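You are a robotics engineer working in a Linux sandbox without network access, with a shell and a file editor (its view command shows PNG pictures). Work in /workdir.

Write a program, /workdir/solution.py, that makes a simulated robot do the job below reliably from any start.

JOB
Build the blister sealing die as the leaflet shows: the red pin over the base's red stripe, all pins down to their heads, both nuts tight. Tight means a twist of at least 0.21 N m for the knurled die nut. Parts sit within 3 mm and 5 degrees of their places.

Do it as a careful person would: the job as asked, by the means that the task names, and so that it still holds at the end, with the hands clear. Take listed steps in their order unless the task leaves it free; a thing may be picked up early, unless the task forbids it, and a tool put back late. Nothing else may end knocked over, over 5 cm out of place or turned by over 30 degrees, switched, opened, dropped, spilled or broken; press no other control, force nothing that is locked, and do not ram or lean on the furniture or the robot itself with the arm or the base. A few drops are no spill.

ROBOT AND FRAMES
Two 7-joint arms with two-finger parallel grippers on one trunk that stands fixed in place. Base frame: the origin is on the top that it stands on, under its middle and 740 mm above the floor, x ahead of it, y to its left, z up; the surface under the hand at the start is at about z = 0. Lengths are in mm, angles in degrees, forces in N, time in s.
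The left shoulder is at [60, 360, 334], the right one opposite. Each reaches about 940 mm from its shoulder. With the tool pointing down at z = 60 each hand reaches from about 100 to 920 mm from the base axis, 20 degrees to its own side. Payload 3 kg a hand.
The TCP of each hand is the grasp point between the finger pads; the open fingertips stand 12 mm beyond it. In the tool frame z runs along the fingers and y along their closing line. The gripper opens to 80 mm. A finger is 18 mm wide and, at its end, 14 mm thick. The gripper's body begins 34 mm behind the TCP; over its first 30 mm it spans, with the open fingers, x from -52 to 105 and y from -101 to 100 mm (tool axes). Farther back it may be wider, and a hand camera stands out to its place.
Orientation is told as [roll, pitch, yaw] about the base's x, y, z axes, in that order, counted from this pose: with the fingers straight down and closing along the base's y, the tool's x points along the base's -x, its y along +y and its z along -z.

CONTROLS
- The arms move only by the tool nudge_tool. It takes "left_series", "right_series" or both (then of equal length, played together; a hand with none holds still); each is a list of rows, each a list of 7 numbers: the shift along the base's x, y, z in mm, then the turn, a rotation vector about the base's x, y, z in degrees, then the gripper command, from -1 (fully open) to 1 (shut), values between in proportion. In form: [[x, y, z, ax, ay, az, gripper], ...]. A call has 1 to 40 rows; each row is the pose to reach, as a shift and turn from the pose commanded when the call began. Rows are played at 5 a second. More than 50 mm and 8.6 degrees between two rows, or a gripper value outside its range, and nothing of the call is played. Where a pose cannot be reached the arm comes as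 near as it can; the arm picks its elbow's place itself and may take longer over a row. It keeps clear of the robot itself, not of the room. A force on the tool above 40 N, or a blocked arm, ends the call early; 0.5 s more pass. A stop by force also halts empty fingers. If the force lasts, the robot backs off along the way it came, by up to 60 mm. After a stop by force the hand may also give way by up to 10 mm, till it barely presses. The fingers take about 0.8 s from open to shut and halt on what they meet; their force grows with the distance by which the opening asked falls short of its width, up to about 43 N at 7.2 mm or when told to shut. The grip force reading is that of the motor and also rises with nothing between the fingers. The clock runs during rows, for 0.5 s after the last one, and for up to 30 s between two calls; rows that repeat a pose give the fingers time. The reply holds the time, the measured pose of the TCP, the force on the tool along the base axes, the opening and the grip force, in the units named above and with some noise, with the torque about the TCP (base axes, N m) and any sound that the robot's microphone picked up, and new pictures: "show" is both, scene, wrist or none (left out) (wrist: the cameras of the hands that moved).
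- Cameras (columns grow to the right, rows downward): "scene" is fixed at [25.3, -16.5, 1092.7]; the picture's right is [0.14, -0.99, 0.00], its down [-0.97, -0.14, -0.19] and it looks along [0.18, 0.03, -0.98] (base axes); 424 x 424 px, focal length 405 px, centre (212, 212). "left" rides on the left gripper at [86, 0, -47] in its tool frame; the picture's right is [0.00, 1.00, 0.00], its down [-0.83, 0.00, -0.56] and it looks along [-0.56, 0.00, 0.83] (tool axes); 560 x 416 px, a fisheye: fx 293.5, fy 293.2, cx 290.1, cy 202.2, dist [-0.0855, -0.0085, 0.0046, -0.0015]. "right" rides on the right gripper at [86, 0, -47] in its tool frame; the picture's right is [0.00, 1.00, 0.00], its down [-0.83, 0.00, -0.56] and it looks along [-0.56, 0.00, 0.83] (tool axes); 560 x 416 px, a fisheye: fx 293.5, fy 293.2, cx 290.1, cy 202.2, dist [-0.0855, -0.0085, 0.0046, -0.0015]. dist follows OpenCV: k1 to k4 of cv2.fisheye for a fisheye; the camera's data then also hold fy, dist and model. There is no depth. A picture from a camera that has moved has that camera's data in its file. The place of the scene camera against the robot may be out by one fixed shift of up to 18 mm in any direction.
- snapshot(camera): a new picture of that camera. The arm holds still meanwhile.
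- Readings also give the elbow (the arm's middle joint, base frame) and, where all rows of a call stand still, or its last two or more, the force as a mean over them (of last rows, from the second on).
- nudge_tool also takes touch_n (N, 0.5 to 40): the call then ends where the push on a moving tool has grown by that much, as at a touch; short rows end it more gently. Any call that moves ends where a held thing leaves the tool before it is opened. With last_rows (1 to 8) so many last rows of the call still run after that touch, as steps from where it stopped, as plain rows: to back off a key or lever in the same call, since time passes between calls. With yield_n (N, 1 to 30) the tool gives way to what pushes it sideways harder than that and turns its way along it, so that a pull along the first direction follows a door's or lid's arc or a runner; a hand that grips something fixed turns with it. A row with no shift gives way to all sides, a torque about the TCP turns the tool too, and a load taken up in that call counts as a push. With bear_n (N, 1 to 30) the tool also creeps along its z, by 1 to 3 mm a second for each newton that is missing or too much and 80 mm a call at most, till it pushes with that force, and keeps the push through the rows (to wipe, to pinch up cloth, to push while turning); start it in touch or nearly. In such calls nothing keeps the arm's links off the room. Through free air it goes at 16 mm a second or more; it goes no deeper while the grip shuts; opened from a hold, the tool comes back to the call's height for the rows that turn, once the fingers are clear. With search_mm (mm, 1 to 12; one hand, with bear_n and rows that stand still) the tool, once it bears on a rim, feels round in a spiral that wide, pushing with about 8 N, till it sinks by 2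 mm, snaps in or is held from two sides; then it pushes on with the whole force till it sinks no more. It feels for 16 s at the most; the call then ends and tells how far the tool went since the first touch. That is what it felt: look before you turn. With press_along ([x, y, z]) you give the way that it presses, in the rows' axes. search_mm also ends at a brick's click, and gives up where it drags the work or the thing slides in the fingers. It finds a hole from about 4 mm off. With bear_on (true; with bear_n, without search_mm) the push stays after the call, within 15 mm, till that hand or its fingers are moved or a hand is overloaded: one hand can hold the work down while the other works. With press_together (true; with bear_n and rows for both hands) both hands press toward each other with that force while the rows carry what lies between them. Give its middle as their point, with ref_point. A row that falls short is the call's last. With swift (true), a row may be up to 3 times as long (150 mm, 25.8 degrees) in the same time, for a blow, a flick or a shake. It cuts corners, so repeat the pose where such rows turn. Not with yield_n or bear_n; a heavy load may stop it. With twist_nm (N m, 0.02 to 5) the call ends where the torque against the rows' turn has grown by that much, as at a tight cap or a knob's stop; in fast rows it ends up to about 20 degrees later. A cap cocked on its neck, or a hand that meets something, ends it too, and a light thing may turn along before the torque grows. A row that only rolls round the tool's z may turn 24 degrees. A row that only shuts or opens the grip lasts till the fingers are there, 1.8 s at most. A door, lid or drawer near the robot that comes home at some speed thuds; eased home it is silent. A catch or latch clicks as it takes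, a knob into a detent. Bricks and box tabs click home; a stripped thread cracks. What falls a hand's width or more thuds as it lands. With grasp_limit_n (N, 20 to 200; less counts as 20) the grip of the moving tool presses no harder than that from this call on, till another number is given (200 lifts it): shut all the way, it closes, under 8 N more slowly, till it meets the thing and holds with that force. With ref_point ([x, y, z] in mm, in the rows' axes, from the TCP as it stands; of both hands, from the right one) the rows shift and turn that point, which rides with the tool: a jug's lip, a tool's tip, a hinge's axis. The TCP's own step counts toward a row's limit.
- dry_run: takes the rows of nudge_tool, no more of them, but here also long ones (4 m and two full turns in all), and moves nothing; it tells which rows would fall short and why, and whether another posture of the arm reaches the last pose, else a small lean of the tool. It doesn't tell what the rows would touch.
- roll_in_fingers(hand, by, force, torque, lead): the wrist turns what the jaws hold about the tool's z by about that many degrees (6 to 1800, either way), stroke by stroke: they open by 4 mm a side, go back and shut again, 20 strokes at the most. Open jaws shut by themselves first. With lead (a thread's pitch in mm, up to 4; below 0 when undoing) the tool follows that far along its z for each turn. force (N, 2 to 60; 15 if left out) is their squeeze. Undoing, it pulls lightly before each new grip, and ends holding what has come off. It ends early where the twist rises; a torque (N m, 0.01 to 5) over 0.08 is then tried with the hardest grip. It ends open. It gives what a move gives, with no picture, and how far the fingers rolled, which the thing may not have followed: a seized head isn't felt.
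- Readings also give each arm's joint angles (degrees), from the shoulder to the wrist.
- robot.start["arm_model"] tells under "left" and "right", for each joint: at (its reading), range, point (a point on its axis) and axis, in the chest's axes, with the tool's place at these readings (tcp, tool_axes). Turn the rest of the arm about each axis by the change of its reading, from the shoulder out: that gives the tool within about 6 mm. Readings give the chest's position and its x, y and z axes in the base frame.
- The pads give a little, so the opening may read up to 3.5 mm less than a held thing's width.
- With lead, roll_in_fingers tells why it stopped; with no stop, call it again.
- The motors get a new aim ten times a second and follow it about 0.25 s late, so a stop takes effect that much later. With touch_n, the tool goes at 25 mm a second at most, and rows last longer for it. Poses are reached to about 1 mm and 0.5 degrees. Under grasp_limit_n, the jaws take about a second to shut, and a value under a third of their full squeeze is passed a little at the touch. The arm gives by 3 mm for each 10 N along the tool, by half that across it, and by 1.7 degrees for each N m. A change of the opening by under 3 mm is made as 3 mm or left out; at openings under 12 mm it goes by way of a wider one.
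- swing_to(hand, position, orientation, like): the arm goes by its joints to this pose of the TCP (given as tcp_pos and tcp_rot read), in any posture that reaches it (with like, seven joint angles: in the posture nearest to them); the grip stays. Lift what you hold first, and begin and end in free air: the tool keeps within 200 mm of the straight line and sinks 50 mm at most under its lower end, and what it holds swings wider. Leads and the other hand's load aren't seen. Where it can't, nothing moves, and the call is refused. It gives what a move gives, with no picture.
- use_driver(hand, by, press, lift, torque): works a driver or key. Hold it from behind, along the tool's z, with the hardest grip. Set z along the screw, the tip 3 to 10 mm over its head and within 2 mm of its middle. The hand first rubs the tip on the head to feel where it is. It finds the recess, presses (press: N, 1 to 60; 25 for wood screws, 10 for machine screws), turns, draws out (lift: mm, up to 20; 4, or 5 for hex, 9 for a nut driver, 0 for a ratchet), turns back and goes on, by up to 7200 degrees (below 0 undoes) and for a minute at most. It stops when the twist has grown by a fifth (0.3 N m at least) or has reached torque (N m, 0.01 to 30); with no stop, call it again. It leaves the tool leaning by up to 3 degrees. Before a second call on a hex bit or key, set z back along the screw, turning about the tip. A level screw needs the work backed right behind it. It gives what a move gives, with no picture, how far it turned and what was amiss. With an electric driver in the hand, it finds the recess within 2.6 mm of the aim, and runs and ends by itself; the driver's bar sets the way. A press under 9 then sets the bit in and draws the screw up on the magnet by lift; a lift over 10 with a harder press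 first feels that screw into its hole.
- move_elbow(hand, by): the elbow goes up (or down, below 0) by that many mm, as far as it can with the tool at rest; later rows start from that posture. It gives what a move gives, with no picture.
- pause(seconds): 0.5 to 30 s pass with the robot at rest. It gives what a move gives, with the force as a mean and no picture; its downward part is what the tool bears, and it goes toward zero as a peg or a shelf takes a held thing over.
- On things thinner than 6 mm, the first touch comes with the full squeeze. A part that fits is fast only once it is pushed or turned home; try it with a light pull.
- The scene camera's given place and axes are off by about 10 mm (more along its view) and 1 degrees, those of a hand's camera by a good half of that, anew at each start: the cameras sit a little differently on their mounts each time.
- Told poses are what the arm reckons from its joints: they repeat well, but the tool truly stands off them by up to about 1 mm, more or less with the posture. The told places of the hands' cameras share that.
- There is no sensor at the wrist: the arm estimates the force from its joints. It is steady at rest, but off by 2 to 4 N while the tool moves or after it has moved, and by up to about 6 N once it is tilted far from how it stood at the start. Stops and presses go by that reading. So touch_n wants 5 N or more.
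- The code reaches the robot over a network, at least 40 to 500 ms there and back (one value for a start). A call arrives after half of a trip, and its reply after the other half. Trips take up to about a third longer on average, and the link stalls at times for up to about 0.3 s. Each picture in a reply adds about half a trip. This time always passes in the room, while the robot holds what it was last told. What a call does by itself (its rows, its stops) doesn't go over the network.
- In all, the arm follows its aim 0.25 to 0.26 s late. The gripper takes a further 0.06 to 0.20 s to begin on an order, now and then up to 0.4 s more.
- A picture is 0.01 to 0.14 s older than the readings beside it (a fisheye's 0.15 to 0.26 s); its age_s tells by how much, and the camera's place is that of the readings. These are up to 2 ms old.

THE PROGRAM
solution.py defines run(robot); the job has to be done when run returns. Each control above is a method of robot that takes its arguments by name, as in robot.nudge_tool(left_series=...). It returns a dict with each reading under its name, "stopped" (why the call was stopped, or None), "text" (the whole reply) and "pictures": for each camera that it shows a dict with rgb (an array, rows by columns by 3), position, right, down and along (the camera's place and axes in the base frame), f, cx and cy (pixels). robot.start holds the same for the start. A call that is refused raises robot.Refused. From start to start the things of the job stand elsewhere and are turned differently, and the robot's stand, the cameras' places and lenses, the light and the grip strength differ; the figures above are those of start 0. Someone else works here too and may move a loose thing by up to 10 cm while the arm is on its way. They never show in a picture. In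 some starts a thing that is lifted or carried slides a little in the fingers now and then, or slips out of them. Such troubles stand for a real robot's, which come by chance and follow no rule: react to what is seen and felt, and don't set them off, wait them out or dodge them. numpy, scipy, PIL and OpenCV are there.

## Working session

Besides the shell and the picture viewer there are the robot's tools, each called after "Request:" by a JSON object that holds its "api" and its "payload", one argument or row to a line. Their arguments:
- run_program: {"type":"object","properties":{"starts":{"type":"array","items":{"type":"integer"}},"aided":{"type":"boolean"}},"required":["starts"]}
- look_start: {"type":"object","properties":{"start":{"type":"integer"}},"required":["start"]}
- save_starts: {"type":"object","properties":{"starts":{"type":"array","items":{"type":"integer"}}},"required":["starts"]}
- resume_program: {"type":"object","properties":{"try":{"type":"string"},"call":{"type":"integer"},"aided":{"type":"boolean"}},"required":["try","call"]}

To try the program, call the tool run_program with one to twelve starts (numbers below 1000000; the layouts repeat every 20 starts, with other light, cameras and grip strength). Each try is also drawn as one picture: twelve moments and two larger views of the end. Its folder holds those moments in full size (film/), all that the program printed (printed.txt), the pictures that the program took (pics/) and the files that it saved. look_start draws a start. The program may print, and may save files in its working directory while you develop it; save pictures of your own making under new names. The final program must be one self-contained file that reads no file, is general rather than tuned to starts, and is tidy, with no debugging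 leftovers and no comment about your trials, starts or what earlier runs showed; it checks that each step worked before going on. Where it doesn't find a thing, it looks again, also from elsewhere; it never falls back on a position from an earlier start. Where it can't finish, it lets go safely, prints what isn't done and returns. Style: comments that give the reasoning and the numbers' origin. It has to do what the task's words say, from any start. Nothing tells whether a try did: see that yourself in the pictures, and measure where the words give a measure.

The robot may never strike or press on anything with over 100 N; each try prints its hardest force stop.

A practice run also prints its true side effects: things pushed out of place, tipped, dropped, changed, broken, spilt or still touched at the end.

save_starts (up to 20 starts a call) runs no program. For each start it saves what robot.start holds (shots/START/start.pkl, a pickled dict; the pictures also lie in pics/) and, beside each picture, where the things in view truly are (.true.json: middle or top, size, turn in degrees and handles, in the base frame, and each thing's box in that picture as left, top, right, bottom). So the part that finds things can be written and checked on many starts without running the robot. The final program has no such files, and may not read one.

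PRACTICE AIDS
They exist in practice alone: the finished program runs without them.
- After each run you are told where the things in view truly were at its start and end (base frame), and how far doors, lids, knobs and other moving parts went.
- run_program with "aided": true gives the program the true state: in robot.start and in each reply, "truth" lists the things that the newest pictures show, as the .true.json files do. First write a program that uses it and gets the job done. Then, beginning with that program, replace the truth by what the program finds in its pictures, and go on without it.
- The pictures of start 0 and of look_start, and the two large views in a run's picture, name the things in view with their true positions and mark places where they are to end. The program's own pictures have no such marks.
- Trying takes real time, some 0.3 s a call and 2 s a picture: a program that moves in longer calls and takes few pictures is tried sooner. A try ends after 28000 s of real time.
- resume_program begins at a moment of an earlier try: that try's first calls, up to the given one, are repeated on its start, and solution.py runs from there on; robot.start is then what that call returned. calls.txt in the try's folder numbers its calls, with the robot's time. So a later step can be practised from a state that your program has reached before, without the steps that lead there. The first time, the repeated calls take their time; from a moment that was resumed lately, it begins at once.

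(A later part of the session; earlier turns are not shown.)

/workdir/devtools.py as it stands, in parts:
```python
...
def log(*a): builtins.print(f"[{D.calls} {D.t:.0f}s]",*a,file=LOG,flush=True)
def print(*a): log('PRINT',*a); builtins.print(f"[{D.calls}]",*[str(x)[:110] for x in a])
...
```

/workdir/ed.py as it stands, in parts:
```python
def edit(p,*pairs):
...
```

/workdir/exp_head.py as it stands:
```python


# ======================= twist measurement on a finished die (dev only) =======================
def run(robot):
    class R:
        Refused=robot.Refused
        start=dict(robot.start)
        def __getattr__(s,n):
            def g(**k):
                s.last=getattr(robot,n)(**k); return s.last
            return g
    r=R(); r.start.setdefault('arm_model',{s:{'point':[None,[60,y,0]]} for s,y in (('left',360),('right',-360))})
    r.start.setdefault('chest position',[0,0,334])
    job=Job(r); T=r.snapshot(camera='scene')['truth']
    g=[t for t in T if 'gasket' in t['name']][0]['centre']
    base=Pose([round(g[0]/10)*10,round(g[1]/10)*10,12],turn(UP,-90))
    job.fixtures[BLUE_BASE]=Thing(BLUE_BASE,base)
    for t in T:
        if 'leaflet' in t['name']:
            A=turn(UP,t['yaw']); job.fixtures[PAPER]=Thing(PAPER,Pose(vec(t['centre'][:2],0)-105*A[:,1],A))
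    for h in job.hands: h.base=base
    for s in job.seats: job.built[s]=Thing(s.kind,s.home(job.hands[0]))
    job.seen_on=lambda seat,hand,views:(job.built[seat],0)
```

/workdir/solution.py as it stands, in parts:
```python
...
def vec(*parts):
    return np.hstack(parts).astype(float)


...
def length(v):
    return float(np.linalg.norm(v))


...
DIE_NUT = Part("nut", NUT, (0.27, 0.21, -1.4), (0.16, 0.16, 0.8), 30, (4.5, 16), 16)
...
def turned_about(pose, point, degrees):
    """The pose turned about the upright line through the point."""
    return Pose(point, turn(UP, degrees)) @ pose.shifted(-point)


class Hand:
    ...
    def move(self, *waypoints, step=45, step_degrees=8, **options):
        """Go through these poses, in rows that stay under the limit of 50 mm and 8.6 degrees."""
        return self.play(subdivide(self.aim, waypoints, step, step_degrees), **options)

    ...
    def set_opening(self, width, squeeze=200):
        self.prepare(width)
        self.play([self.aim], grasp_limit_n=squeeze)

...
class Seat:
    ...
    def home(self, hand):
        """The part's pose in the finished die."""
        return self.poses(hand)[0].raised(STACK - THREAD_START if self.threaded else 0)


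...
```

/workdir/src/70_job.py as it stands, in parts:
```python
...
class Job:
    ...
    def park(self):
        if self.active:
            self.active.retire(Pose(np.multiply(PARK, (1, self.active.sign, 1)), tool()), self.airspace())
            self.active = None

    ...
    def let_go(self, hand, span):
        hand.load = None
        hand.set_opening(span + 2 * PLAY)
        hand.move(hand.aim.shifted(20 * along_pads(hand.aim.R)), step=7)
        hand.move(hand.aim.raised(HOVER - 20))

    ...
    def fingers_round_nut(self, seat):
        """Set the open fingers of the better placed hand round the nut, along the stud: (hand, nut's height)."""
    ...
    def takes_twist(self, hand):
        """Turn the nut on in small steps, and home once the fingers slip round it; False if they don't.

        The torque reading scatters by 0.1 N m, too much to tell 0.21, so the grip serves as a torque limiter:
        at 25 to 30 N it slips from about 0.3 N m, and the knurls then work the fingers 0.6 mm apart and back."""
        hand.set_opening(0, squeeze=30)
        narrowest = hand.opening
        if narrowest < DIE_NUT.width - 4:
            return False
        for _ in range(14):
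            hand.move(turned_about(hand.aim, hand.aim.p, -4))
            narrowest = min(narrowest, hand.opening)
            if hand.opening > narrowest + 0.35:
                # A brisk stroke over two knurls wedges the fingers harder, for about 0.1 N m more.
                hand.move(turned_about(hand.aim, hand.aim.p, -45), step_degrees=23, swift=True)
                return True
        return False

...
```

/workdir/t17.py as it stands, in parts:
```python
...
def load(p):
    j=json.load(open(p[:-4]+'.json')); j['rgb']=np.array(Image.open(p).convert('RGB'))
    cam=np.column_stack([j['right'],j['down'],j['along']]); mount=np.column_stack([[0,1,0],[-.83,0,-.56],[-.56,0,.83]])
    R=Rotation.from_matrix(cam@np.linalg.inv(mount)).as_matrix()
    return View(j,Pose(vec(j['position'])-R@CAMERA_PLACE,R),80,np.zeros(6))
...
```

```bash
cd /workdir && cat > t22.py <<'EOF'
import glob,re,numpy as np
gains=[];peaks=[]
for d in sorted(glob.glob('runs/036_start*/log.txt')):
    rows=[]
    for l in open(d):
        m=re.search(r'TWIST \[(\S*)\] (\S+) (\S+) (\S+) (\w+) (\w+)',l)
        if m: rows.append((float(m[1] or 'nan'),*map(float,m.group(2,3,4)),m[5]=='True',m[6]=='True'))
        if 'takes_twist' in l:
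            if 'True' in l:
                w=lambda a:(a+180)%360-180
                gain=w(rows[-2][0]-rows[-1][0]); gains.append(gain)
                print(d[9:16],f"grip {rows[-1][3]:.0f} steps {len(rows)-2} slow +{w(rows[0][0]-rows[-2][0]):.0f} brisk +{gain:.0f} crack {any(r[5] for r in rows)} Tz",' '.join(f"{r[1]:.2f}" for r in rows[-6:]),'| w',' '.join(f"{r[2]}" for r in rows[-6:]))
            else: print(d[9:16],'   not yet')
            rows=[]
print('gain',np.nanmin(gains),np.nanmean(gains),np.nanmax(gains),len(gains))
EOF
python t22.py; grep -l -i "crack" runs/036_start*/printed.txt; grep -h -i -o ".\{40\}crack.\{20\}" runs/036_start*/log.txt | head -3; grep -h "STOP" runs/036_start72/log.txt | grep -v -E "touch_n|roll_" | cut -c1-300
```

```text
start70    not yet
start70 grip 29 steps 5 slow +0 brisk +0 crack False Tz 0.28 0.19 0.36 0.39 0.29 0.17 | w 29.2 29.0 28.7 28.7 29.1 29.2
start70    not yet
start70 grip 28 steps 8 slow +1 brisk +0 crack False Tz 0.06 -0.02 0.36 0.22 0.36 -0.02 | w 29.1 28.7 28.7 29.0 29.2 29.1
start71    not yet
start71 grip 31 steps 2 slow +0 brisk +3 crack False Tz 0.05 0.29 0.15 0.04 | w 28.9 29.1 29.4 29.1
start71    not yet
start71 grip 31 steps 2 slow +2 brisk +0 crack False Tz -0.13 0.37 0.40 0.11 | w 28.6 28.6 29.1 29.4
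start72    not yet
start72 grip 31 steps 2 slow +1 brisk +0 crack False Tz -0.18 0.48 0.61 0.39 | w 28.6 28.7 29.0 29.3
start72    not yet
start72 grip 27 steps 6 slow +1 brisk +2 crack False Tz 0.34 0.22 0.54 0.56 0.48 0.05 | w 29.1 28.7 28.7 29.0 29.3 29.3
start73    not yet
start73 grip 33 steps 5 slow +2 brisk +1 crack False Tz -0.07 0.22 0.39 0.29 0.16 -0.02 | w 28.8 28.6 28.6 28.9 29.1 29.1
start73    not yet
start73 grip 33 steps 4 slow +2 brisk +0 crack False Tz 0.01 -0.07 0.35 0.33 0.11 -0.07 | w 28.9 28.7 28.6 28.7 29.1 29.1
start74    not yet
start74 grip 27 steps 6 slow +2 brisk +1 crack False Tz -0.02 0.30 0.36 0.25 0.27 0.07 | w 29.0 28.8 28.8 29.0 29.5 29.0
start74    not yet
start74 grip 27 steps 7 slow +3 brisk +0 crack False Tz 0.03 0.32 0.37 0.23 0.16 -0.14 | w 28.8 28.8 28.8 29.0 29.5 29.2
start75    not yet
start75 grip 21 steps 1 slow +0 brisk +1 crack False Tz 0.21 0.26 0.14 | w 29.2 29.6 28.9
start75    not yet
start75 grip 22 steps 7 slow +0 brisk +0 crack False Tz 0.22 0.59 0.30 0.09 0.09 0.19 | w 28.9 28.9 29.2 29.2 29.6 28.9
start76    not yet
start76 grip 31 steps 4 slow +5 brisk +1 crack False Tz -0.04 0.17 0.44 0.36 0.26 -0.12 | w 28.6 28.6 28.6 28.9 29.2 28.9
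start76    not yet
start76 grip 31 steps 5 slow +1 brisk +0 crack False Tz 0.14 -0.04 0.18 0.33 0.28 -0.15 | w 29.2 28.9 28.6 28.9 29.2 29.2
start77    not yet
start77    not yet
start77 grip 28 steps 5 slow +3 brisk +1 crack False Tz 0.20 0.17 0.38 0.38 0.31 0.04 | w 28.8 28.8 28.8 29.1 29.4 29.1
start77    not yet
start77 grip 28 steps 8 slow +0 brisk +1 crack False Tz 0.13 0.37 0.53 0.52 0.31 0.13 | w 29.1 28.8 28.8 29.1 29.4 29.1
start78    not yet
start78 grip 27 steps 10 slow +4 brisk +0 crack False Tz 0.60 0.35 0.75 0.49 0.43 0.23 | w 28.8 28.8 28.8 29.1 29.4 28.8
start78    not yet
start78 grip 28 steps 2 slow +0 brisk +0 crack False Tz 0.20 0.61 0.48 0.09 | w 28.8 29.1 29.4 28.8
start79 grip 26 steps 4 slow +0 brisk +0 crack False Tz -0.08 0.04 0.41 0.37 0.29 -0.02 | w 29.2 28.8 28.8 29.0 29.2 29.2
start79    not yet
start79 grip 29 steps 3 slow +1 brisk +1 crack False Tz 0.06 0.45 0.60 0.40 0.17 | w 28.8 28.8 29.0 29.2 29.2
gain 0.0 0.6 3.0 20
[224 388s]      nudge r 3 {'bear_n': 4, 'search_mm': 5, 'press_along': [0, 0, -1]} [ 287.9 -127.7   51.1] [-0.2  0.1 90.3] F [ 0.1 -1.6 -4.4] Tz -0.12 w 36.9 q 8,10,26,165,-42,7,-14 STOP stopped in row 3 (right hand): the force on the tool passed its limit at 40 N (the readings are the right tool we
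```

```bash
cd /workdir && python - <<'EOF'
from ed import edit
edit('src/70_job.py',("""        for _ in range(14):
""","""        for _ in range(12):     # with the last stroke, as far as the wrist can turn from the middle of its range
"""),("""                # A brisk stroke over two knurls wedges the fingers harder, for about 0.1 N m more.
                hand.move(turned_about(hand.aim, hand.aim.p, -45), step_degrees=23, swift=True)
""","""                # A brisk quarter turn wedges the fingers harder on the knurls, for about 0.1 N m more.
                hand.move(turned_about(hand.aim, hand.aim.p, -90), step_degrees=23, swift=True)
"""))
EOF
cat > exp_weak.py <<'EOF'
    import json; out=[]
    for seat in job.seats[-2:]:
        hand,_=job.fingers_round_nut(seat); c=seat.home(hand).p; first=r.snapshot(camera=hand.side); home=hand.aim
        def yaw(reply): return [t['yaw'] for t in reply.get('truth') or [] if 'nut' in t['name'] and length(vec(t['centre'])-c)<30]
        def steps(tag,d,n):
            for k in range(n):
                hand.move(turned_about(hand.aim,hand.aim.p,d))
                out.append(dict(y=round(c[1]),tag=tag,k=k,T=r.last[hand.side+'_ft_torque'][2],nut=yaw(r.last)[0],w=hand.opening))
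        print(round(c[1]),'as left',yaw(first))
        steps('free',2,8); steps('free',-2,8); hand.set_opening(0)
        for rep in range(5):
            y0=yaw(r.last)[0]
            for _ in range(9):
                if (yaw(r.last)[0]-y0+180)%360-180<16: steps('undo',7,1)
            for _ in range(20):
                steps('redo',-2,1)
                if len(out)>3 and all(o['tag']=='redo' and o['nut']==out[-1]['nut'] for o in out[-3:]): break
        print('   after slow redo',yaw(r.last))
        for rep in range(2):
            hand.set_opening(42); hand.move(home); ok=job.takes_twist(hand)
            print('   takes_twist',ok,yaw(r.last),'g',r.last[hand.side+'_gripper_force'],'q7',hand.joints[6],hand.stopped[:60],'crack' in r.last['text'])
        job.let_go(hand,DIE_NUT.width); json.dump(out,open('curve.json','w'))
    job.park()
EOF
cat src/*.py exp_head.py exp_weak.py > solution.py && python -c "import ast;ast.parse(open('solution.py').read())"; tail -1 runs/036_start75/calls.txt
```

```text
772 1559.3 s swing_to
```

Request:
{"api": "resume_program", "payload": {
  "try": "036_start75",
  "call": 772,
  "aided": true
}}

```text
start 75: the program crashed; ended at 1712 s after 144 calls; force stops 0; side effects: none; picture: runs/037_start75/film.png
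truly, at the start (base frame, mm): brown cavity plate middle [230.0, 205.0, 21.0], turned -90.0 degrees; orange sealing gasket middle [230.0, -465.0, 19.0], turned -90.0 degrees; brass guide pin middle [453.0, 145.0, 18.0], turned -132.0 degrees; brass guide pin middle [298.0, 26.0, 18.0], turned -134.0 degrees; brass guide pin middle [28.0, 146.0, 18.0], turned 140.0 degrees; red stop pin middle [420.0, 51.0, 18.0], turned -11.0 degrees; die spacer middle [386.0, -346.0, 18.0], turned -90.0 degrees; die spacer middle [386.0, -396.0, 18.0], turned -90.0 degrees; knurled die nut middle [386.0, -446.0, 12.0], turned -90.0 degrees; knurled die nut middle [386.0, -501.0, 12.0], turned -90.0 degrees; leaflet middle [566.0, -93.0, 133.0], turned -90.0 degrees; die parts tray middle [386.0, -426.0, 6.0], turned -90.0 degrees
truly, at the end (base frame, mm): brown cavity plate middle [249.0, -130.0, 45.0], turned -90.0 degrees; orange sealing gasket middle [249.0, -130.0, 53.0], turned -90.0 degrees; brass guide pin middle [293.0, -170.0, 55.0], turned -162.0 degrees; brass guide pin middle [205.0, -130.0, 55.0], turned -142.0 degrees; brass guide pin middle [293.0, -90.0, 55.0], turned 105.0 degrees; red stop pin middle [249.0, -202.0, 55.0], turned -105.0 degrees; die spacer middle [250.0, -247.0, 26.0], turned -138.0 degrees; die spacer middle [250.0, -13.0, 26.0], turned -32.0 degrees; knurled die nut middle [250.0, -12.0, 63.0], turned 46.0 degrees; knurled die nut middle [250.0, -248.0, 63.0], turned 171.0 degrees; die parts tray middle [386.0, -426.0, 6.0], turned -90.0 degrees; leaflet middle [566.0, -93.0, 133.0], turned -90.0 degrees
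-12 as left [52.0]
   after slow redo [47.0]
   takes_twist True [47.0] g 25.6 q7 -107.9  False
   takes_twist True [46.0] g 26.3 q7 -112.2  False
Traceback (most recent call last):
  File "solution.py", line 2025, in run
    hand,_=job.fingers_round_nut(seat); c=seat.home(hand).p; first=r.snapshot(camera=hand.side); home=hand.aim
           ~~~~~~~~~~~~~~~~~~~~~^^^^^^
  File "solution.py", line 1888, in fingers_round_nut
    self.travel(hand, upright(hand).raised(HOVER))
    ~~~~~~~~~~~^^^^^^^^^^^^^^^^^^^^^^^^^^^^^^^^^^^
  File "solution.py", line 1446, in travel
    hand.travel(goal, self.airspace(hand.load))
    ~~~~~~~~~~~^^^^^^^^^^^^^^^^^^^^^^^^^^^^^^^^
  File "solution.py", line 1138, in travel
    self.go(goal, step=30)
    ~~~~~~~^^^^^^^^^^^^^^^
  File "solution.py", line 1019, in go
    raise Trouble(f"the {self.side} arm was held up: {self.stopped or 'out of reach'}")
<run_path>.Trouble: the left arm was held up: out of reach
```

```bash
cd /workdir && cp solution_final.py solution.py && python - <<'EOF'
import json,itertools,numpy as np
O=json.load(open('runs/037_start75/curve.json'))
print('free',np.mean([o['T'] for o in O if o['tag']=='free']).round(2))
for (y,tag),G in itertools.groupby(O,key=lambda o:(o['y'],o['tag'])):
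    G=list(G)
    if tag=='free': continue
    print(tag,'T  ',' '.join(f"{o['T']*100:4.0f}" for o in G)); print(tag,'nut',' '.join(f"{o['nut']:4.0f}" for o in G),'| w',G[-1]['w'])
EOF
grep -n -E "takes_twist|TWIST|roll_|fit_seated nut" runs/036_start75/log.txt | tail -52 | sed -E 's/ F \[[^]]*\]//; s/head pan.*//' | cut -c1-235 | tail -42
```

```text
free 0.05
undo T     -6  -30   10  -10
undo nut   52   56   63   70 | w 28.5
redo T      4    0   -4   12   15   31   43   44   53   44   35   53   51   65   38   59
redo nut   68   66   64   63   61   59   57   56   54   52   51   49   48   47   47   47 | w 28.9
undo T     -4  -39  -23  -21
undo nut   47   50   57   64 | w 28.5
redo T     18   25   39   36   38   38   21   59   60   55   67   48   46   35
redo nut   63   61   60   58   57   55   54   52   51   49   48   47   47   47 | w 28.9
undo T     -7  -41  -29  -12
undo nut   47   50   57   64 | w 28.5
redo T     15   20   20   30   46   35   34   39   49   60   54   80   45   38
redo nut   63   61   60   58   57   55   54   52   51   49   48   47   47   47 | w 28.9
undo T      7  -13  -17  -11
undo nut   47   50   57   64 | w 28.5
redo T     14    4   27   31   42   36   40   36   41   51   57   48   54   42   34
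redo nut   63   61   60   58   57   55   54   52   51   49   48   48   47   47   47 | w 29.2
undo T    -12  -28  -37   -1   -1
undo nut   47   48   55   62   69 | w 28.5
redo T      2   -4   14   20   14   31   19   24   31   46   52   62   64   70   59   48
redo nut   68   66   64   62   61   59   58   56   54   53   51   50   49   47   47   47 | w 28.9
579:[678 1352s] TWIST [-57.0] 0.03 28.9 26.9 False False
581:[679 1353s] TWIST [-61.0] 0.08 28.9 27.1 False False
583:[680 1354s] TWIST [-65.0] -0.04 28.9 26.5 False False
585:[681 1355s] TWIST [-69.0] 0.12 28.9 27.4 False False
587:[682 1356s] TWIST [-72.0] 0.05 28.9 26.9 False False
589:[683 1357s] TWIST [-76.0] -0.01 28.9 26.4 False False
591:[683 1357s] takes_twist False cpu 0.1
592:[684 1383s]      roll_ l 0 {'by': 576.0, 'force': 15, 'torque': 0.3, 'lead': 1.25} [251.1 -11.7  72.8] [   0.    -0.2 -160.8] Tz -0.02 w 45.1 q 16,17,40,151,-33,20,-74 STOP the twist at the wrist rose to the torque asked for finger
598:[690 1391s] fit_seated nut n=1 0.88 off [-0.7 -1.8 -0.5] tilt 0.5 truth [250. -12.  63.] tilt 0 yaw 53.0 ERR [-1.  -0.8  0. ] cpu 0.0
602:[694 1396s] TWIST [53.0] 0.21 29.2 27.7 False False
604:[695 1398s] TWIST [53.0] 0.26 29.6 24.8 False False
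606:[696 1399s] TWIST [52.0] 0.14 28.9 21.4 True False
608:[696 1399s] takes_twist True cpu 0.0
619:[707 1425s] fit_seated nut n=1 0.89 off [ 0.6 -1.6  0.8] tilt 0.5 truth [ 250. -248.   64.] tilt 0 yaw 85.0 ERR [-1.1 -0.5  0.4] cpu 0.0
623:[711 1430s] TWIST [88.0] 0.18 28.9 28.1 False False
625:[712 1431s] TWIST [85.0] -0.03 28.9 28.2 False False
627:[713 1432s] TWIST [81.0] 0.03 28.9 27.5 False False
629:[714 1433s] TWIST [77.0] 0.04 28.9 27.2 False False
631:[715 1434s] TWIST [73.0] 0.26 28.9 27.6 False False
633:[716 1435s] TWIST [69.0] -0.1 28.9 27.7 False False
635:[717 1436s] TWIST [65.0] 0.09 28.9 27.9 False False
637:[718 1437s] TWIST [61.0] 0.09 28.9 27.4 False False
639:[719 1438s] TWIST [58.0] 0.16 28.9 27.0 False False
641:[720 1438s] TWIST [54.0] 0.09 28.9 27.3 False False
643:[721 1439s] TWIST [50.0] 0.05 28.9 27.6 False False
645:[722 1440s] TWIST [46.0] 0.06 28.9 27.8 False False
647:[723 1441s] TWIST [42.0] 0.25 28.9 27.2 False False
649:[724 1442s] TWIST [38.0] 0.13 28.9 27.0 False False
651:[725 1443s] TWIST [35.0] 0.05 28.9 27.3 False False
653:[725 1443s] takes_twist False cpu 0.1
654:[726 1492s]      roll_ l 0 {'by': 576.0, 'force': 15, 'torque': 0.3, 'lead': 1.25} [ 249.8 -248.1   73.6] [  0.    0.1 170.9] Tz -0.12 w 44.8 q 35,46,41,105,-42,45,-91 STOP the twist at the wrist rose to the torque asked for finger
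660:[732 1501s] fit_seated nut n=1 0.90 off [ 0.2 -1.7 -0.5] tilt 0.8 truth [ 250. -248.   63.] tilt 0 yaw 171.0 ERR [-1.4 -0.6  0. ] cpu 0.0
664:[736 1506s] TWIST [171.0] 0.13 29.2 24.7 False False
666:[737 1507s] TWIST [171.0] 0.11 29.2 24.9 False False
668:[738 1508s] TWIST [171.0] -0.07 28.9 22.8 False False
670:[739 1509s] TWIST [171.0] 0.22 28.9 22.2 False False
672:[740 1510s] TWIST [171.0] 0.59 28.9 23.2 False False
674:[741 1511s] TWIST [171.0] 0.3 29.2 24.6 False False
676:[742 1512s] TWIST [171.0] 0.09 29.2 25.2 False False
678:[743 1513s] TWIST [171.0] 0.09 29.6 25.4 False False
680:[744 1514s] TWIST [171.0] 0.19 28.9 22.1 True False
682:[744 1514s] takes_twist True cpu 0.0
```

```bash
cd /workdir && ls && cat src/70_job.py && diff <(cat src/*.py) solution_final.py
```

```text
camlib.py
dev.py
devconf.py
devtools.py
ed.py
exp.py
exp_curve.py
exp_head.py
exp_probe.py
exp_probe2.py
exp_tight.py
exp_torque.py
exp_ways.py
exp_weak.py
kin0.py
lg.sh
lib0.py
log.txt
mech.py
mk.sh
mont.py
pics
runs
rv.py
shots
solution.py
solution_final.py
src
src_015
src_026
src_029
src_031
src_before_tidy
start0
sv.py
t1.py
t10.py
t11.py
t12.py
t13.py
t14.py
t15.py
t16.py
t17.py
t18.py
t19.py
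t2.py
t20.py
t21.py
t22.py
t3.py
t4.py
t5.py
t6.py
t7.py
t8.py
t9.py
tcase.py
tchain.py
tfalse.py
tgask.py
th.py
tl.py
tleaf.py
tleaf2.py
tmap.py
tmc.py
tplan.py
ts.py
ts.sh
tse.py
tslab.py
tst.py
tstock.py
tsum.sh
v
views.pkl
# ------------------------------------------------------------------ the job

# Tool poses (x, y, z, pitch) from which the hands' cameras cover the table; all are over the leaflet's top.
SURVEY = {"left": [(420, 260, 380, 5), (360, 340, 320, 28), (340, -30, 320, 28)],
          "right": [(420, -330, 380, 5), (360, -420, 320, 28), (340, -30, 320, 28)]}
SURVEY_SHIFTS = [(0, 0, 0), (70, -60, 0), (-40, -110, 0), (40, 60, 0)]      # for one survey after another
ROUND_THE_DIE = [(0, 25, 170), (55, 10, 190), (0, 0, 130), (-55, 10, 190), (-95, 20, 220)]     # yaw, pitch, z
ROUND_A_SPOT = (-130, -45, 40)      # twists of the hand
PARK = (370, 560, 420)      # leaves the other arm the most room
PATIENCE = 4                # goes in a row that pick nothing up, after which the die is opened to look inside
SETBACKS = 10               # such goes after which the job is given up
GOES = 90                   # and goes in all; about 20 do when nothing goes wrong
PITCH = 1.25                # of the studs' M8 thread


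def looking_at(point, yaw, pitch, z):
    """The tool pose at height z that has the point a little above the fingers in the picture."""
    axes = tool(yaw, pitch)
    camera, sight = axes @ CAMERA_PLACE, axes @ [-0.45, 0, 0.89]
    return Pose(point + (z + camera[2] - point[2]) / sight[2] * sight - camera, axes)


def is_turned(thing):
    return isinstance(thing.kind.shape, Turned)


class Job:
    def __init__(self, robot):
        self.robot = robot
        self.hands = [Hand(robot, "left"), Hand(robot, "right")]
        self.active = None          # the hand that is over the table; the other one is parked
        self.seats = leaflet_seats()
        self.fixtures, self.stands = {}, {}
        self.loose = []             # the parts that are still to be fitted
        self.built = {}             # seat: the part on it
        self.tight = set()          # the seats whose nuts are tight
        self.turns = Counter()      # seat: the goes that its nut has had
        self.doubts = []            # things that a close look did not bear out
        self.mishap = None          # where something went wrong since the last good pick
        self.fruitless = 0          # and how often
        self.dismantling = False
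        self.shifts = itertools.cycle(SURVEY_SHIFTS)

    def things(self, but=None):
        base = self.fixtures.get(BLUE_BASE)
        studs = [Thing(STEEL_STUD, base.pose @ Pose(vec(stud, 0))) for stud in STUD_HOLES if base]
        known = [*self.fixtures.values(), *self.stands.values(), *studs, *self.built.values(), *self.loose]
        return [thing for thing in known if thing is not but]

    def open_seats(self, kind=None):
        return [seat for seat in self.seats if seat not in self.built and kind in (None, seat.kind)]

    def slack_nuts(self):
        return [seat for seat in self.built if seat.threaded and seat not in self.tight]

    # ---- moving about

    def airspace(self, but=None):
        """What a hand keeps above on its way: a pin may stand anywhere, and so may a leaflet not yet seen."""
        return Heights(self.things(but), least=40 if PAPER in self.fixtures else Tent.HEIGHT)

    def travel(self, hand, goal):
        self.use(hand)
        hand.travel(goal, self.airspace(hand.load))

    def use(self, hand):
        if self.active is not hand:
            self.park()
            self.active = hand

    def park(self):
        if self.active:
            self.active.retire(Pose(np.multiply(PARK, (1, self.active.sign, 1)), tool()), self.airspace())
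            self.active = None

    def views_from(self, hand, poses):
        """Pictures from those of the poses that the hand can get to."""
        self.use(hand)
        hand.prepare(80)
        airspace, views = self.airspace(), []
        for pose in poses:
            pose = hand.clear_of(airspace, pose)
            if hand.reach(hand.route(hand.aim, pose, airspace)):
                with contextlib.suppress(Trouble):      # the picture is of use from wherever the hand got to
                    hand.travel(pose, airspace)
                views.append(hand.look())
        return views or [hand.look()]

    def views_of_die(self, hand, base):
        return self.views_from(hand, [looking_at(base.p, hand.sign * yaw, *rest) for yaw, *rest in ROUND_THE_DIE])

    def views_near(self, place):
        poses = {hand: [looking_at(place * [1, 1, 0], bearing(place - hand.shoulder) + hand.sign * twist, 10, 190)
                        for twist in ROUND_A_SPOT] for hand in self.hands}
        hand = self.handiest(lambda hand: np.mean([min(hand.strain(pose), 5) for pose in poses[hand]]))
        return self.views_from(hand, poses[hand])

    def handiest(self, cost):
        return min(self.hands, key=lambda hand: cost(hand) + 0.5 * (hand is not self.active))

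    def forget_shunned(self):
        for hand in self.hands:
            hand.shunned.clear()

    def survey_views(self):
        shift, order = next(self.shifts), sorted(self.hands, key=lambda hand: hand is not self.active)
        return {hand: self.views_from(hand, [Pose(vec(place) + np.multiply(shift, (1, hand.sign, 1)), tool(0, pitch))
                                             for *place, pitch in SURVEY[hand.side]]) for hand in order}

    # ---- taking stock

    def set_up(self):
        """Find the base, calibrate both hand cameras on it, and take stock of everything else."""
        for hand in self.hands:
            hand.go(Pose(vec(hand.aim.p[:2], PARK[2]), hand.aim.R))
        for hand in self.hands[::-1]:
            self.use(hand)
        for tries_left in reversed(range(len(SURVEY_SHIFTS))):
            surveyed = self.survey_views()
            views = sum(surveyed.values(), [])
            self.find_fixtures(views)
            base = (PAPER in self.fixtures or not tries_left) and find_base(views, Heights(self.things()))
            if base and all(self.calibrate(hand, base) for hand in reversed(surveyed)):
                break
        else:
            raise Trouble("the die's base was not found")
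        self.fixtures[BLUE_BASE] = Thing(BLUE_BASE, between(*(hand.base for hand in self.hands), 0.5))
        for hand, own in surveyed.items():
            for view in own:
                view.correct(hand.mount_error)
        self.take_stock(views)

    def calibrate(self, hand, rough):
        views = self.views_of_die(hand, rough)
        hand.mount_error, hand.base, quality = calibrate(views, rough)
        return len(views) >= 3 and quality > 0.75       # fewer views can't tell the camera's error from the base's

    def find_fixtures(self, views):
        """Leaflet, tray and rack; only a clear find replaces an earlier one."""
        pose = find_leaflet(views, [thing.pose for thing in self.things() if thing.kind is PAPER])
        if pose:
            self.fixtures[PAPER] = Thing(PAPER, pose)
        leaflet = Heights([thing for thing in self.things() if thing.kind is PAPER])
        for kind, top in ((GREY_TRAY, TRAY_TOP), (WHITE_RACK, RACK_TOP)):
            pose = find_slab(views, kind, top, leaflet, 0.55 if kind in self.fixtures else 0.25)
            if pose:
                self.fixtures[kind] = Thing(kind, pose)

    def take_stock(self, views, hanging=()):
        """Find the loose parts anew; hanging are those already seen above their seats."""
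        self.find_fixtures(views)
        earlier, self.loose = self.loose, list(hanging)
        for kind in (CAVITY_PLATE, GASKET):
            if self.missing(kind):
                pose = find_plate(views, kind, Heights(self.things()))
                self.loose += [Thing(kind, pose)] if pose else [thing for thing in earlier if thing.kind is kind]
                if pose:        # when first seen, it lies squarely on its stand
                    self.stands.setdefault(kind, Thing(WOODEN_STAND, Pose(vec(pose.p[:2], STAND_TOP), pose.R)))
        floor = Heights(self.things())
        plan = Plan(views, 20, floor, draped=True)
        fitted = Heights([thing for thing in self.things() if is_turned(thing)])
        searched = (floor.under(plan.points) < 60) & (fitted.under(plan.points) == 0)       # not the leaflet
        searched &= on_bench(plan.points, self.fixtures[BLUE_BASE].pose) & ~on_columns(plan.points, 15)
        found = [thing for kind in (DIE_SPACER, BRASS_PIN, RED_PIN, DIE_NUT) if self.missing(kind)
                 for thing in find_turned(plan, kind, floor, searched, self.missing(kind))]
        # A part that is hidden now is taken to be where it was, unless a better find turns up.
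        found += [Thing(thing.kind, thing.pose, min(thing.score, 0.45)) for thing in earlier
                  if is_turned(thing) and not near_any(thing, found)]
        for thing in sorted(found, key=lambda thing: -thing.score * self.likelihood(thing, floor)):
            # One part may pass for two kinds; the better fit has then come first.
            twice = any(length(other.middle - thing.middle) < 8 for other in self.loose if is_turned(other))
            if self.missing(thing.kind) and not twice and not near_any(thing, self.things()):
                self.loose.append(thing)
        # Awkward parts come first, while the die is lowest: those that have fallen over, then the nearest.
        self.loose.sort(key=lambda thing: (thing.pose.tilt < 20, self.gap_to_die(thing)))

    def missing(self, kind):
        return max(len(self.open_seats(kind)) - sum(thing.kind is kind for thing in self.loose), 0)

    def likelihood(self, thing, floor):
        """A part lies on top of other things only near where it fell; a find that failed before counts less."""
        perched = floor.under(thing.middle) > 8
        fallen = self.mishap is not None and length((thing.middle - self.mishap)[:2]) < 150
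        return (0.7 if perched and not fallen else 1) * 0.6 ** sum(near_any(thing, [doubt]) for doubt in self.doubts)

    def gap_to_die(self, thing):
        return length(np.maximum(np.abs(self.fixtures[BLUE_BASE].pose.local(thing.middle)[:2]) - BASE.half, 0))

    def seen_on(self, seat, hand, views):
        """The seat's part as these views show it, and its height over its final place; None if it isn't there."""
        home = seat.home(hand)
        score, pose = fit_seated(views, seat.kind, home, 13 if seat.threaded else seat.depth)
        if score < (0.5 if seat.kind.shape is PLATE else 0.33):        # an empty stud or hole scores up to 0.3
            return None, np.inf
        bulk = seat.kind.shape.bulk
        return Thing(seat.kind, pose), float((pose.apply(bulk) - home.apply(bulk))[:, 2].max())

    def review(self, hand):
        """Look the die over: are its pins still down, and is a part on a seat that is due?

        Gives the views, and the parts that hang above their seats."""
        views, hanging = self.views_of_die(hand, hand.base), []
        due = [seat for first in self.open_seats()[:1] for seat in self.open_seats(first.kind)]
        for seat in due + [seat for seat in self.built if seat.kind.shape is PIN]:
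            thing, height = self.seen_on(seat, hand, views)
            self.built.pop(seat, None)
            if thing and (seat.threaded or height < 3):     # five views tell a height to about 2 mm
                self.built[seat] = thing
            elif thing:
                hanging.append(thing)
        self.loose = hanging + [thing for thing in self.loose if not near_any(thing, [*hanging, *self.built.values()])]
        return views, hanging

    def recover(self):
        """Put down what is held, and take stock anew: at the mishap, of the die, and of the whole table."""
        self.unload()
        views = [] if self.mishap is None else self.views_near(self.mishap)
        of_die, hanging = self.review(self.active or self.hands[0])
        self.take_stock(views + of_die + sum(self.survey_views().values(), []), hanging)

    def unload(self):
        hand = self.active
        if hand and hand.load:
            thing = hand.load
            rests = self.rests(thing, Heights(self.things()), np.vstack(RESTING_AXES))
            for rest in rests:      # any posture will do now, so it may be let go higher up
                rest.slack = 10
            with contextlib.suppress(Trouble):
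                self.place(hand, rests)
            if hand.load:       # no better way is left than straight down
                hand.feel_to(0, 6, step=4)
                self.let_go(hand, thing.kind.span(hand.held))

    # ---- planning one part's way

    def all_grasps(self, thing, others, style=PROPER):
        return [grasp for hand in self.hands for grasp in grasps(hand, thing, others, style)]

    def rests(self, thing, around, axes):
        """Where the thing may be put down; a plate goes back on its stand."""
        if is_turned(thing):
            return resting_seats(thing.kind, self.hands, around, axes)
        top = self.stands[thing.kind].pose.raised(-thing.kind.band[0])
        return [Seat(thing.kind, both_ways(top), slack=4, on_base=False)]

    def destinations(self, thing, onward, direct):
        """The seats; failing those, resting places from which the part can go on, upright ones first."""
        if direct:
            yield onward
        others = self.things(but=thing)
        placer = Placer(others)
        for axes in RESTING_AXES:
            rests = []
            for rest in self.rests(thing, placer.around, axes):
                plan = placer.best_plan(self.all_grasps(Thing(thing.kind, rest.local[0]), others), onward)
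                if plan:
                    rest.cost = sum(step.cost for step in plan) + length(rest.local[0].p - thing.pose.p) / 1000
                    rests.append(rest)
            rests.sort(key=lambda rest: rest.cost)
            yield rests
            onward = onward + rests[:6]     # so that an upside-down nut gets upright by way of its side

    def plan(self, thing, direct, style, kept):
        """A grasp of the thing and the seat to take it to; a grasp like the kept one is preferred."""
        others = self.things(but=thing)
        for targets in self.destinations(thing, self.open_seats(thing.kind), direct):
            for _ in range(30):
                options = []
                for grasp in self.all_grasps(thing, others, style):
                    same = kept and grasp.hand is kept.hand and apart(grasp.pose, kept.pose)[1] < 12
< truncated lines 350-423 >
...self.seen_closely(thing, hand, self.close_views(thing, grasp))
            if not pose:
                hand.shunned.append((grasp.pose, 1))
                break
            thing.pose, thing.score = pose, 1.0
        self.loose.remove(thing)
        self.doubts.append(thing)
        raise Trouble(f"the {thing.kind.name} is not where it was seen", thing.middle)

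    def pick(self, thing, grasp):
        """Feel down round the thing, shut the jaws, check their opening, and lift."""
        hand, kind = grasp.hand, thing.kind
        span, up = kind.span(grasp.held), along_pads(grasp.pose.R)
        hand.prepare(grasp.opening)
        hand.go(grasp.pose.shifted(HOVER * up))
        hand.set_opening(grasp.opening)
        hand.go(grasp.pose.shifted(32 * up), step=15)
        short = hand.feel(-32 * up, 7, step=4)      # the force reading is off by up to 4 N in motion
        blocked = short > (2 if hand.stopped else 4)        # a stretched arm may end a little short by itself
        if not blocked:     # the thread jerks a nut into line as it takes it, so a nut is held lightly
            hand.set_opening(0, squeeze=20 if kind is DIE_NUT else 200)
        # The pads give, so the opening reads up to 2 mm under the part's width.
        if blocked or abs(hand.opening - (span - 0.8)) > 2.5:
            hand.shunned.append((grasp.pose, 1))
            self.let_go(hand, span)
            raise Trouble(f"the {kind.name} was not gripped", thing.middle)
        self.loose.remove(thing)
        self.mishap, self.fruitless = None, 0
        hand.load, hand.held = thing, centred(kind, as_held(thing, hand.pose))
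        hand.go(hand.aim.raised(20), step=7)

    def let_go(self, hand, span):
        hand.load = None
        hand.set_opening(span + 2 * PLAY)
        hand.move(hand.aim.shifted(20 * along_pads(hand.aim.R)), step=7)
        hand.move(hand.aim.raised(HOVER - 20))

    # ---- putting it in its place

    def carry(self, hand, seats):
        """Carry the load over one of the seats, see how it sits in the fingers, and aim it."""
        kind = hand.load.kind
        for _ in range(4):
            plan = Placer(self.things()).best_plan([Grasp(0, hand, None, None, hand.held)], seats)
            if not plan:
                break
            _, seat, placing = plan
            self.travel(hand, (placing.part @ hand.held.inverse()).raised(seat.depth + 20))
            before, hand.held = hand.held, fit_held(hand.look(), kind, hand.held)
            if within(before, hand.held, 5, 6):
                return seat, placing
        raise Trouble(f"the {kind.name} sits badly in the fingers")

    def lower(self, hand, seat, placing):
        """Feel the load down onto the seat; True if it got there."""
        seated = placing.part @ hand.held.inverse()
        end, rim = seated.p[2] + max(placing.short, seat.fall), seated.p[2] + seat.depth
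        hand.go(seated.raised(seat.depth + 12))
        hand.go(seated.raised(seat.depth + 5), step=4)
        if seat.threaded:
            return self.start_thread(hand, rim)
        if not seat.on_base:
            return hand.feel_to(end - 1, 6, step=2) < seated.p[2] + seat.slack + 3
        # It stands on the rim if it is felt there twice; a mere brush stops the hand only once.
        if all(hand.feel_to(max(rim - 8, end), 6, step=2) > rim - 5 for _ in range(2)):
            hand.play([hand.aim] * 3, bear_n=4, search_mm=5, press_along=[0, 0, -1])
            if hand.pose.p[2] > rim - 5:
                return False
        # From below, this takes the push off again: the loose plates would rock under it and spring back.
        if hand.feel_to(end, 8, step=3) > end + 2:      # a tight fit wants a firmer push
            hand.feel_to(end, 20, step=2)
        return hand.pose.p[2] < seated.p[2] + seat.slack + 2

    def start_thread(self, hand, rim):
        """Turn the nut on under a light push; True if it then holds against a light pull."""
        if hand.feel_to(rim - 7, 6, step=1.5) > rim - 1:
            hand.play([hand.aim] * 3, bear_n=5, search_mm=4)
        axis = hand.pose.apply(hand.held.p)
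        hand.play([turned_about(hand.aim, axis, share * FIRST_STROKE) for share in np.linspace(0.05, 1, 20)], bear_n=3)
        before = hand.pose.p[2]
        return hand.feel_to(before + 6, 7, step=1) < before + 3.5       # the arm itself gives 2 mm under 7 N

    def place(self, hand, seats):
        """Put the load on one of the seats and let go; gives that seat."""
        thing = hand.load
        for _ in range(4):
            seat, placing = self.carry(hand, seats)
            if self.lower(hand, seat, placing):
                thing.pose = placing.part
                self.let_go(hand, thing.kind.span(hand.held))
                self.loose.insert(0, thing)
                return seat
            hand.shunned.append((placing.part @ hand.held.inverse(), 0.7))
            hand.go(hand.aim.raised(seat.depth + 15), step=10)
        raise Trouble(f"the {thing.kind.name} would not go on")

    def install(self, thing, direct, style=MAKESHIFT):
        """Fit the thing to an open seat of its kind, or bring it to a place from where that can be done."""
        grasp, seat = self.approach(thing, direct, style)
        hand = grasp.hand
        self.pick(thing, grasp)
        self.place(hand, [seat])
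        if seat.on_base:
            _, height = self.seen_on(seat, hand, [hand.look()])
            self.loose.remove(thing)
            if seat.threaded or height < 2.5:       # a nut has passed its pull test
                self.built[seat] = thing
                return
            _, hanging = self.review(hand)
            if seat not in self.built and not hanging:
                raise Trouble(f"the {thing.kind.name} did not stay on its seat", thing.middle)

    def hemmed_in(self):
        """The small parts so near the die that they could hardly be taken once the plates are on."""
        stack = Thing(GASKET, self.fixtures[BLUE_BASE].pose.raised(STACK))
        # A part that has fallen over is taken with a leaning hand, which needs more room.
        near = [thing for thing in self.loose
                if is_turned(thing) and self.gap_to_die(thing) < (25 if thing.pose.tilt < 20 else 70)]
        return [thing for thing in near
                if all(grasp.cost > 2.5 for grasp in self.all_grasps(thing, self.things(but=thing) + [stack]))]

    def fit_next(self, kind):
        """Fit a part of this kind; where none can be got at, clear a neighbour away or make do with a scant grasp."""
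        parts = [thing for thing in self.loose if thing.kind is kind]
        if not parts:
            raise Trouble(f"no loose {kind.name} is in sight")
        early = self.hemmed_in() if kind is CAVITY_PLATE else []
        neighbours = [thing for thing in self.loose if is_turned(thing) and thing not in parts and
                      any(length(thing.middle - part.middle) < length(kind.shape.half) + 20 for part in parts)]
        for style, things in ((MAKESHIFT, early + parts + neighbours), (SCANT, parts)):
            for thing in things:
                with contextlib.suppress(Stuck):
                    return self.install(thing, thing in parts, style)
        self.doubts += parts
        self.forget_shunned()       # from another posture, the arms may get there after all
        raise Trouble(f"no way was found to take a {kind.name}", parts[0].middle)

    def dismantle(self):
        """Take the last part off again, or, once the plates are off, have a look at what lay under them."""
        seat = next((seat for seat in reversed(self.seats) if seat in self.built), None)
        if not seat or seat.kind is DIE_SPACER:
            self.dismantling, self.doubts, self.mishap = False, [], None
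            raise Trouble("the die is taken apart as far as it can be", self.fixtures[BLUE_BASE].pose.p)
        if seat.threaded:
            self.unscrew(seat)
        else:
            self.loose.append(self.built.pop(seat))
            self.install(self.loose[-1], direct=False)

    # ---- the nuts

    def fingers_round_nut(self, seat):
        """Set the open fingers of the better placed hand round the nut, along the stud: (hand, nut's height)."""
        nut = self.built[seat]

        def upright(hand):
            stud = seat.home(hand).p
            return Pose(vec(stud[:2], nut.pose.p[2] + DIE_NUT.hold + 1),
                        tool(bearing(stud - hand.shoulder) + hand.sign * Hand.MID_TWIST))

        # An arm that is folded up swings its elbow as the wrist rolls, so the one nearer to mid reach is taken.
        hand = self.handiest(lambda hand: hand.strain(upright(hand)) + abs(hand.polar(upright(hand))[1] - 540) / 100)
        self.travel(hand, upright(hand).raised(HOVER))
        seen = (self.seen_on(seat, hand, [hand.look()])[0]
                or self.seen_on(seat, hand, self.views_of_die(hand, hand.base))[0])
        if not seen:
            del self.built[seat]
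            raise Trouble("the nut is not on its stud", nut.middle)
        nut.pose = seen.pose
        hand.prepare(DIE_NUT.width + 2 * PLAY)
        self.travel(hand, upright(hand).raised(22))
        if hand.feel(-22 * UP, 7, step=4) > 3:
            self.let_go(hand, DIE_NUT.width)
            raise Trouble("the fingers did not get round the nut")
        return hand, nut.pose.p[2] - seat.home(hand).p[2]

    def takes_twist(self, hand):
        """Turn the nut on in small steps, and home once the fingers slip round it; False if they don't.

        The torque reading scatters by 0.1 N m, too much to tell 0.21, so the grip serves as a torque limiter:
        at 25 to 30 N it slips from about 0.3 N m, and the knurls then work the fingers 0.6 mm apart and back."""
        hand.set_opening(0, squeeze=30)
        narrowest = hand.opening
        if narrowest < DIE_NUT.width - 4:
            return False
        for _ in range(12):     # with the last stroke, as far as the wrist can turn from the middle of its range
            hand.move(turned_about(hand.aim, hand.aim.p, -4))
            narrowest = min(narrowest, hand.opening)
            if hand.opening > narrowest + 0.35:
                # A brisk quarter turn wedges the fingers harder on the knurls, for about 0.1 N m more.
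                hand.move(turned_about(hand.aim, hand.aim.p, -90), step_degrees=23, swift=True)
                return True
        return False

    def tighten(self, seat):
        """One go of 2 mm on the nut's way of 8; the fingers may creep up it, so each go starts with a look."""
        hand, height = self.fingers_round_nut(seat)
        self.turns[seat] += 1
        # A picture tells the height to 1 mm as a rule; after six goes, a poorer one must do.
        if height < (1.5 if self.turns[seat] <= 6 else 4) and self.takes_twist(hand):
            self.tight.add(seat)
        else:
            hand.roll(by=2 / PITCH * 360, force=15, torque=0.3, lead=PITCH)
        self.let_go(hand, DIE_NUT.width)

    def unscrew(self, seat):
        """One go at undoing the nut; once it is off, it is put down on the bench."""
        hand, _ = self.fingers_round_nut(seat)
        self.tight.discard(seat)
        self.turns[seat] = 0
        hand.roll(by=-2 / PITCH * 360, force=15, torque=1, lead=-PITCH)
        if hand.opening > DIE_NUT.width + 3:        # the fingers end open unless the nut has come off
            return self.let_go(hand, DIE_NUT.width)
        hand.load = self.built.pop(seat)
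        hand.held = as_held(Thing(DIE_NUT, Pose(hand.pose.p - (DIE_NUT.hold + 1) * UP)), hand.pose)
        hand.set_opening(0, squeeze=20)
        hand.go(hand.aim.raised(20), step=7)
        self.unload()

    # ---- all of it

    def next_action(self):
        """Do the next thing that the leaflet asks for; False when all is done and has been looked over."""
        if self.active and abs(self.active.joints[2]) > 60:     # the elbow has wandered off to one side
            self.park()
        # A part that can be neither found nor got at has most likely fallen through the window, or against the die.
        self.dismantling |= self.fruitless == PATIENCE and bool(self.open_seats())
        if self.dismantling:
            self.dismantle()
        elif self.open_seats():
            self.fit_next(self.open_seats()[0].kind)
        elif self.slack_nuts():     # three goes at a time, so that both are down before one clamps the plates
            self.tighten(min(self.slack_nuts(), key=lambda seat: self.turns[seat] // 3))
        else:
            self.review(self.active or self.hands[0])
            return bool(self.open_seats())
        return True

    def build(self):
        troubled = False
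        for _ in range(GOES):
            try:
                if troubled:
                    self.recover()
                troubled = False
                if not self.next_action():
                    return
                self.forget_shunned()
            except Trouble as trouble:
                print(trouble)
                troubled = True
                self.mishap = trouble.place if self.mishap is None else self.mishap
                self.fruitless += 1
                if self.fruitless == SETBACKS:
                    return

    def leave(self):
        """Set down what may still be held, park, and tell what is left undone."""
        with contextlib.suppress(Trouble, self.robot.Refused):
            self.unload()
            self.park()
        undone = [f"a {seat.kind.name} is not fitted" for seat in self.open_seats()]
        undone += ["a nut is not tight" for _ in self.slack_nuts()]
        print("Not done: " + "; ".join(undone) if undone else "The die is built and both nuts are tight.")


def run(robot):
    job = Job(robot)
    try:
        job.set_up()
        job.build()
    except (Trouble, robot.Refused) as trouble:
        print(trouble)
    job.leave()
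1903c1903
<         """Turn the nut on in small steps, and home once the fingers slip round it; False if they don't.
---
>         """Turn the nut on in small steps; True once the fingers slip round it.
1905,1906c1905,1906
<         The torque reading scatters by 0.1 N m, too much to tell 0.21, so the grip serves as a torque limiter:
<         at 25 to 30 N it slips from about 0.3 N m, and the knurls then work the fingers 0.6 mm apart and back."""
---
>         The torque reading scatters by 0.1 N m, too much to tell 0.21. Fingers that squeeze with 30 N slip only
>         at 0.4 N m or more, without stripping the thread, and the knurls then work them 0.6 mm apart and back."""
1911c1911
<         for _ in range(12):     # with the last stroke, as far as the wrist can turn from the middle of its range
---
>         for _ in range(14):
1915,1916d1914
<                 # A brisk quarter turn wedges the fingers harder on the knurls, for about 0.1 N m more.
<                 hand.move(turned_about(hand.aim, hand.aim.p, -90), step_degrees=23, swift=True)
```

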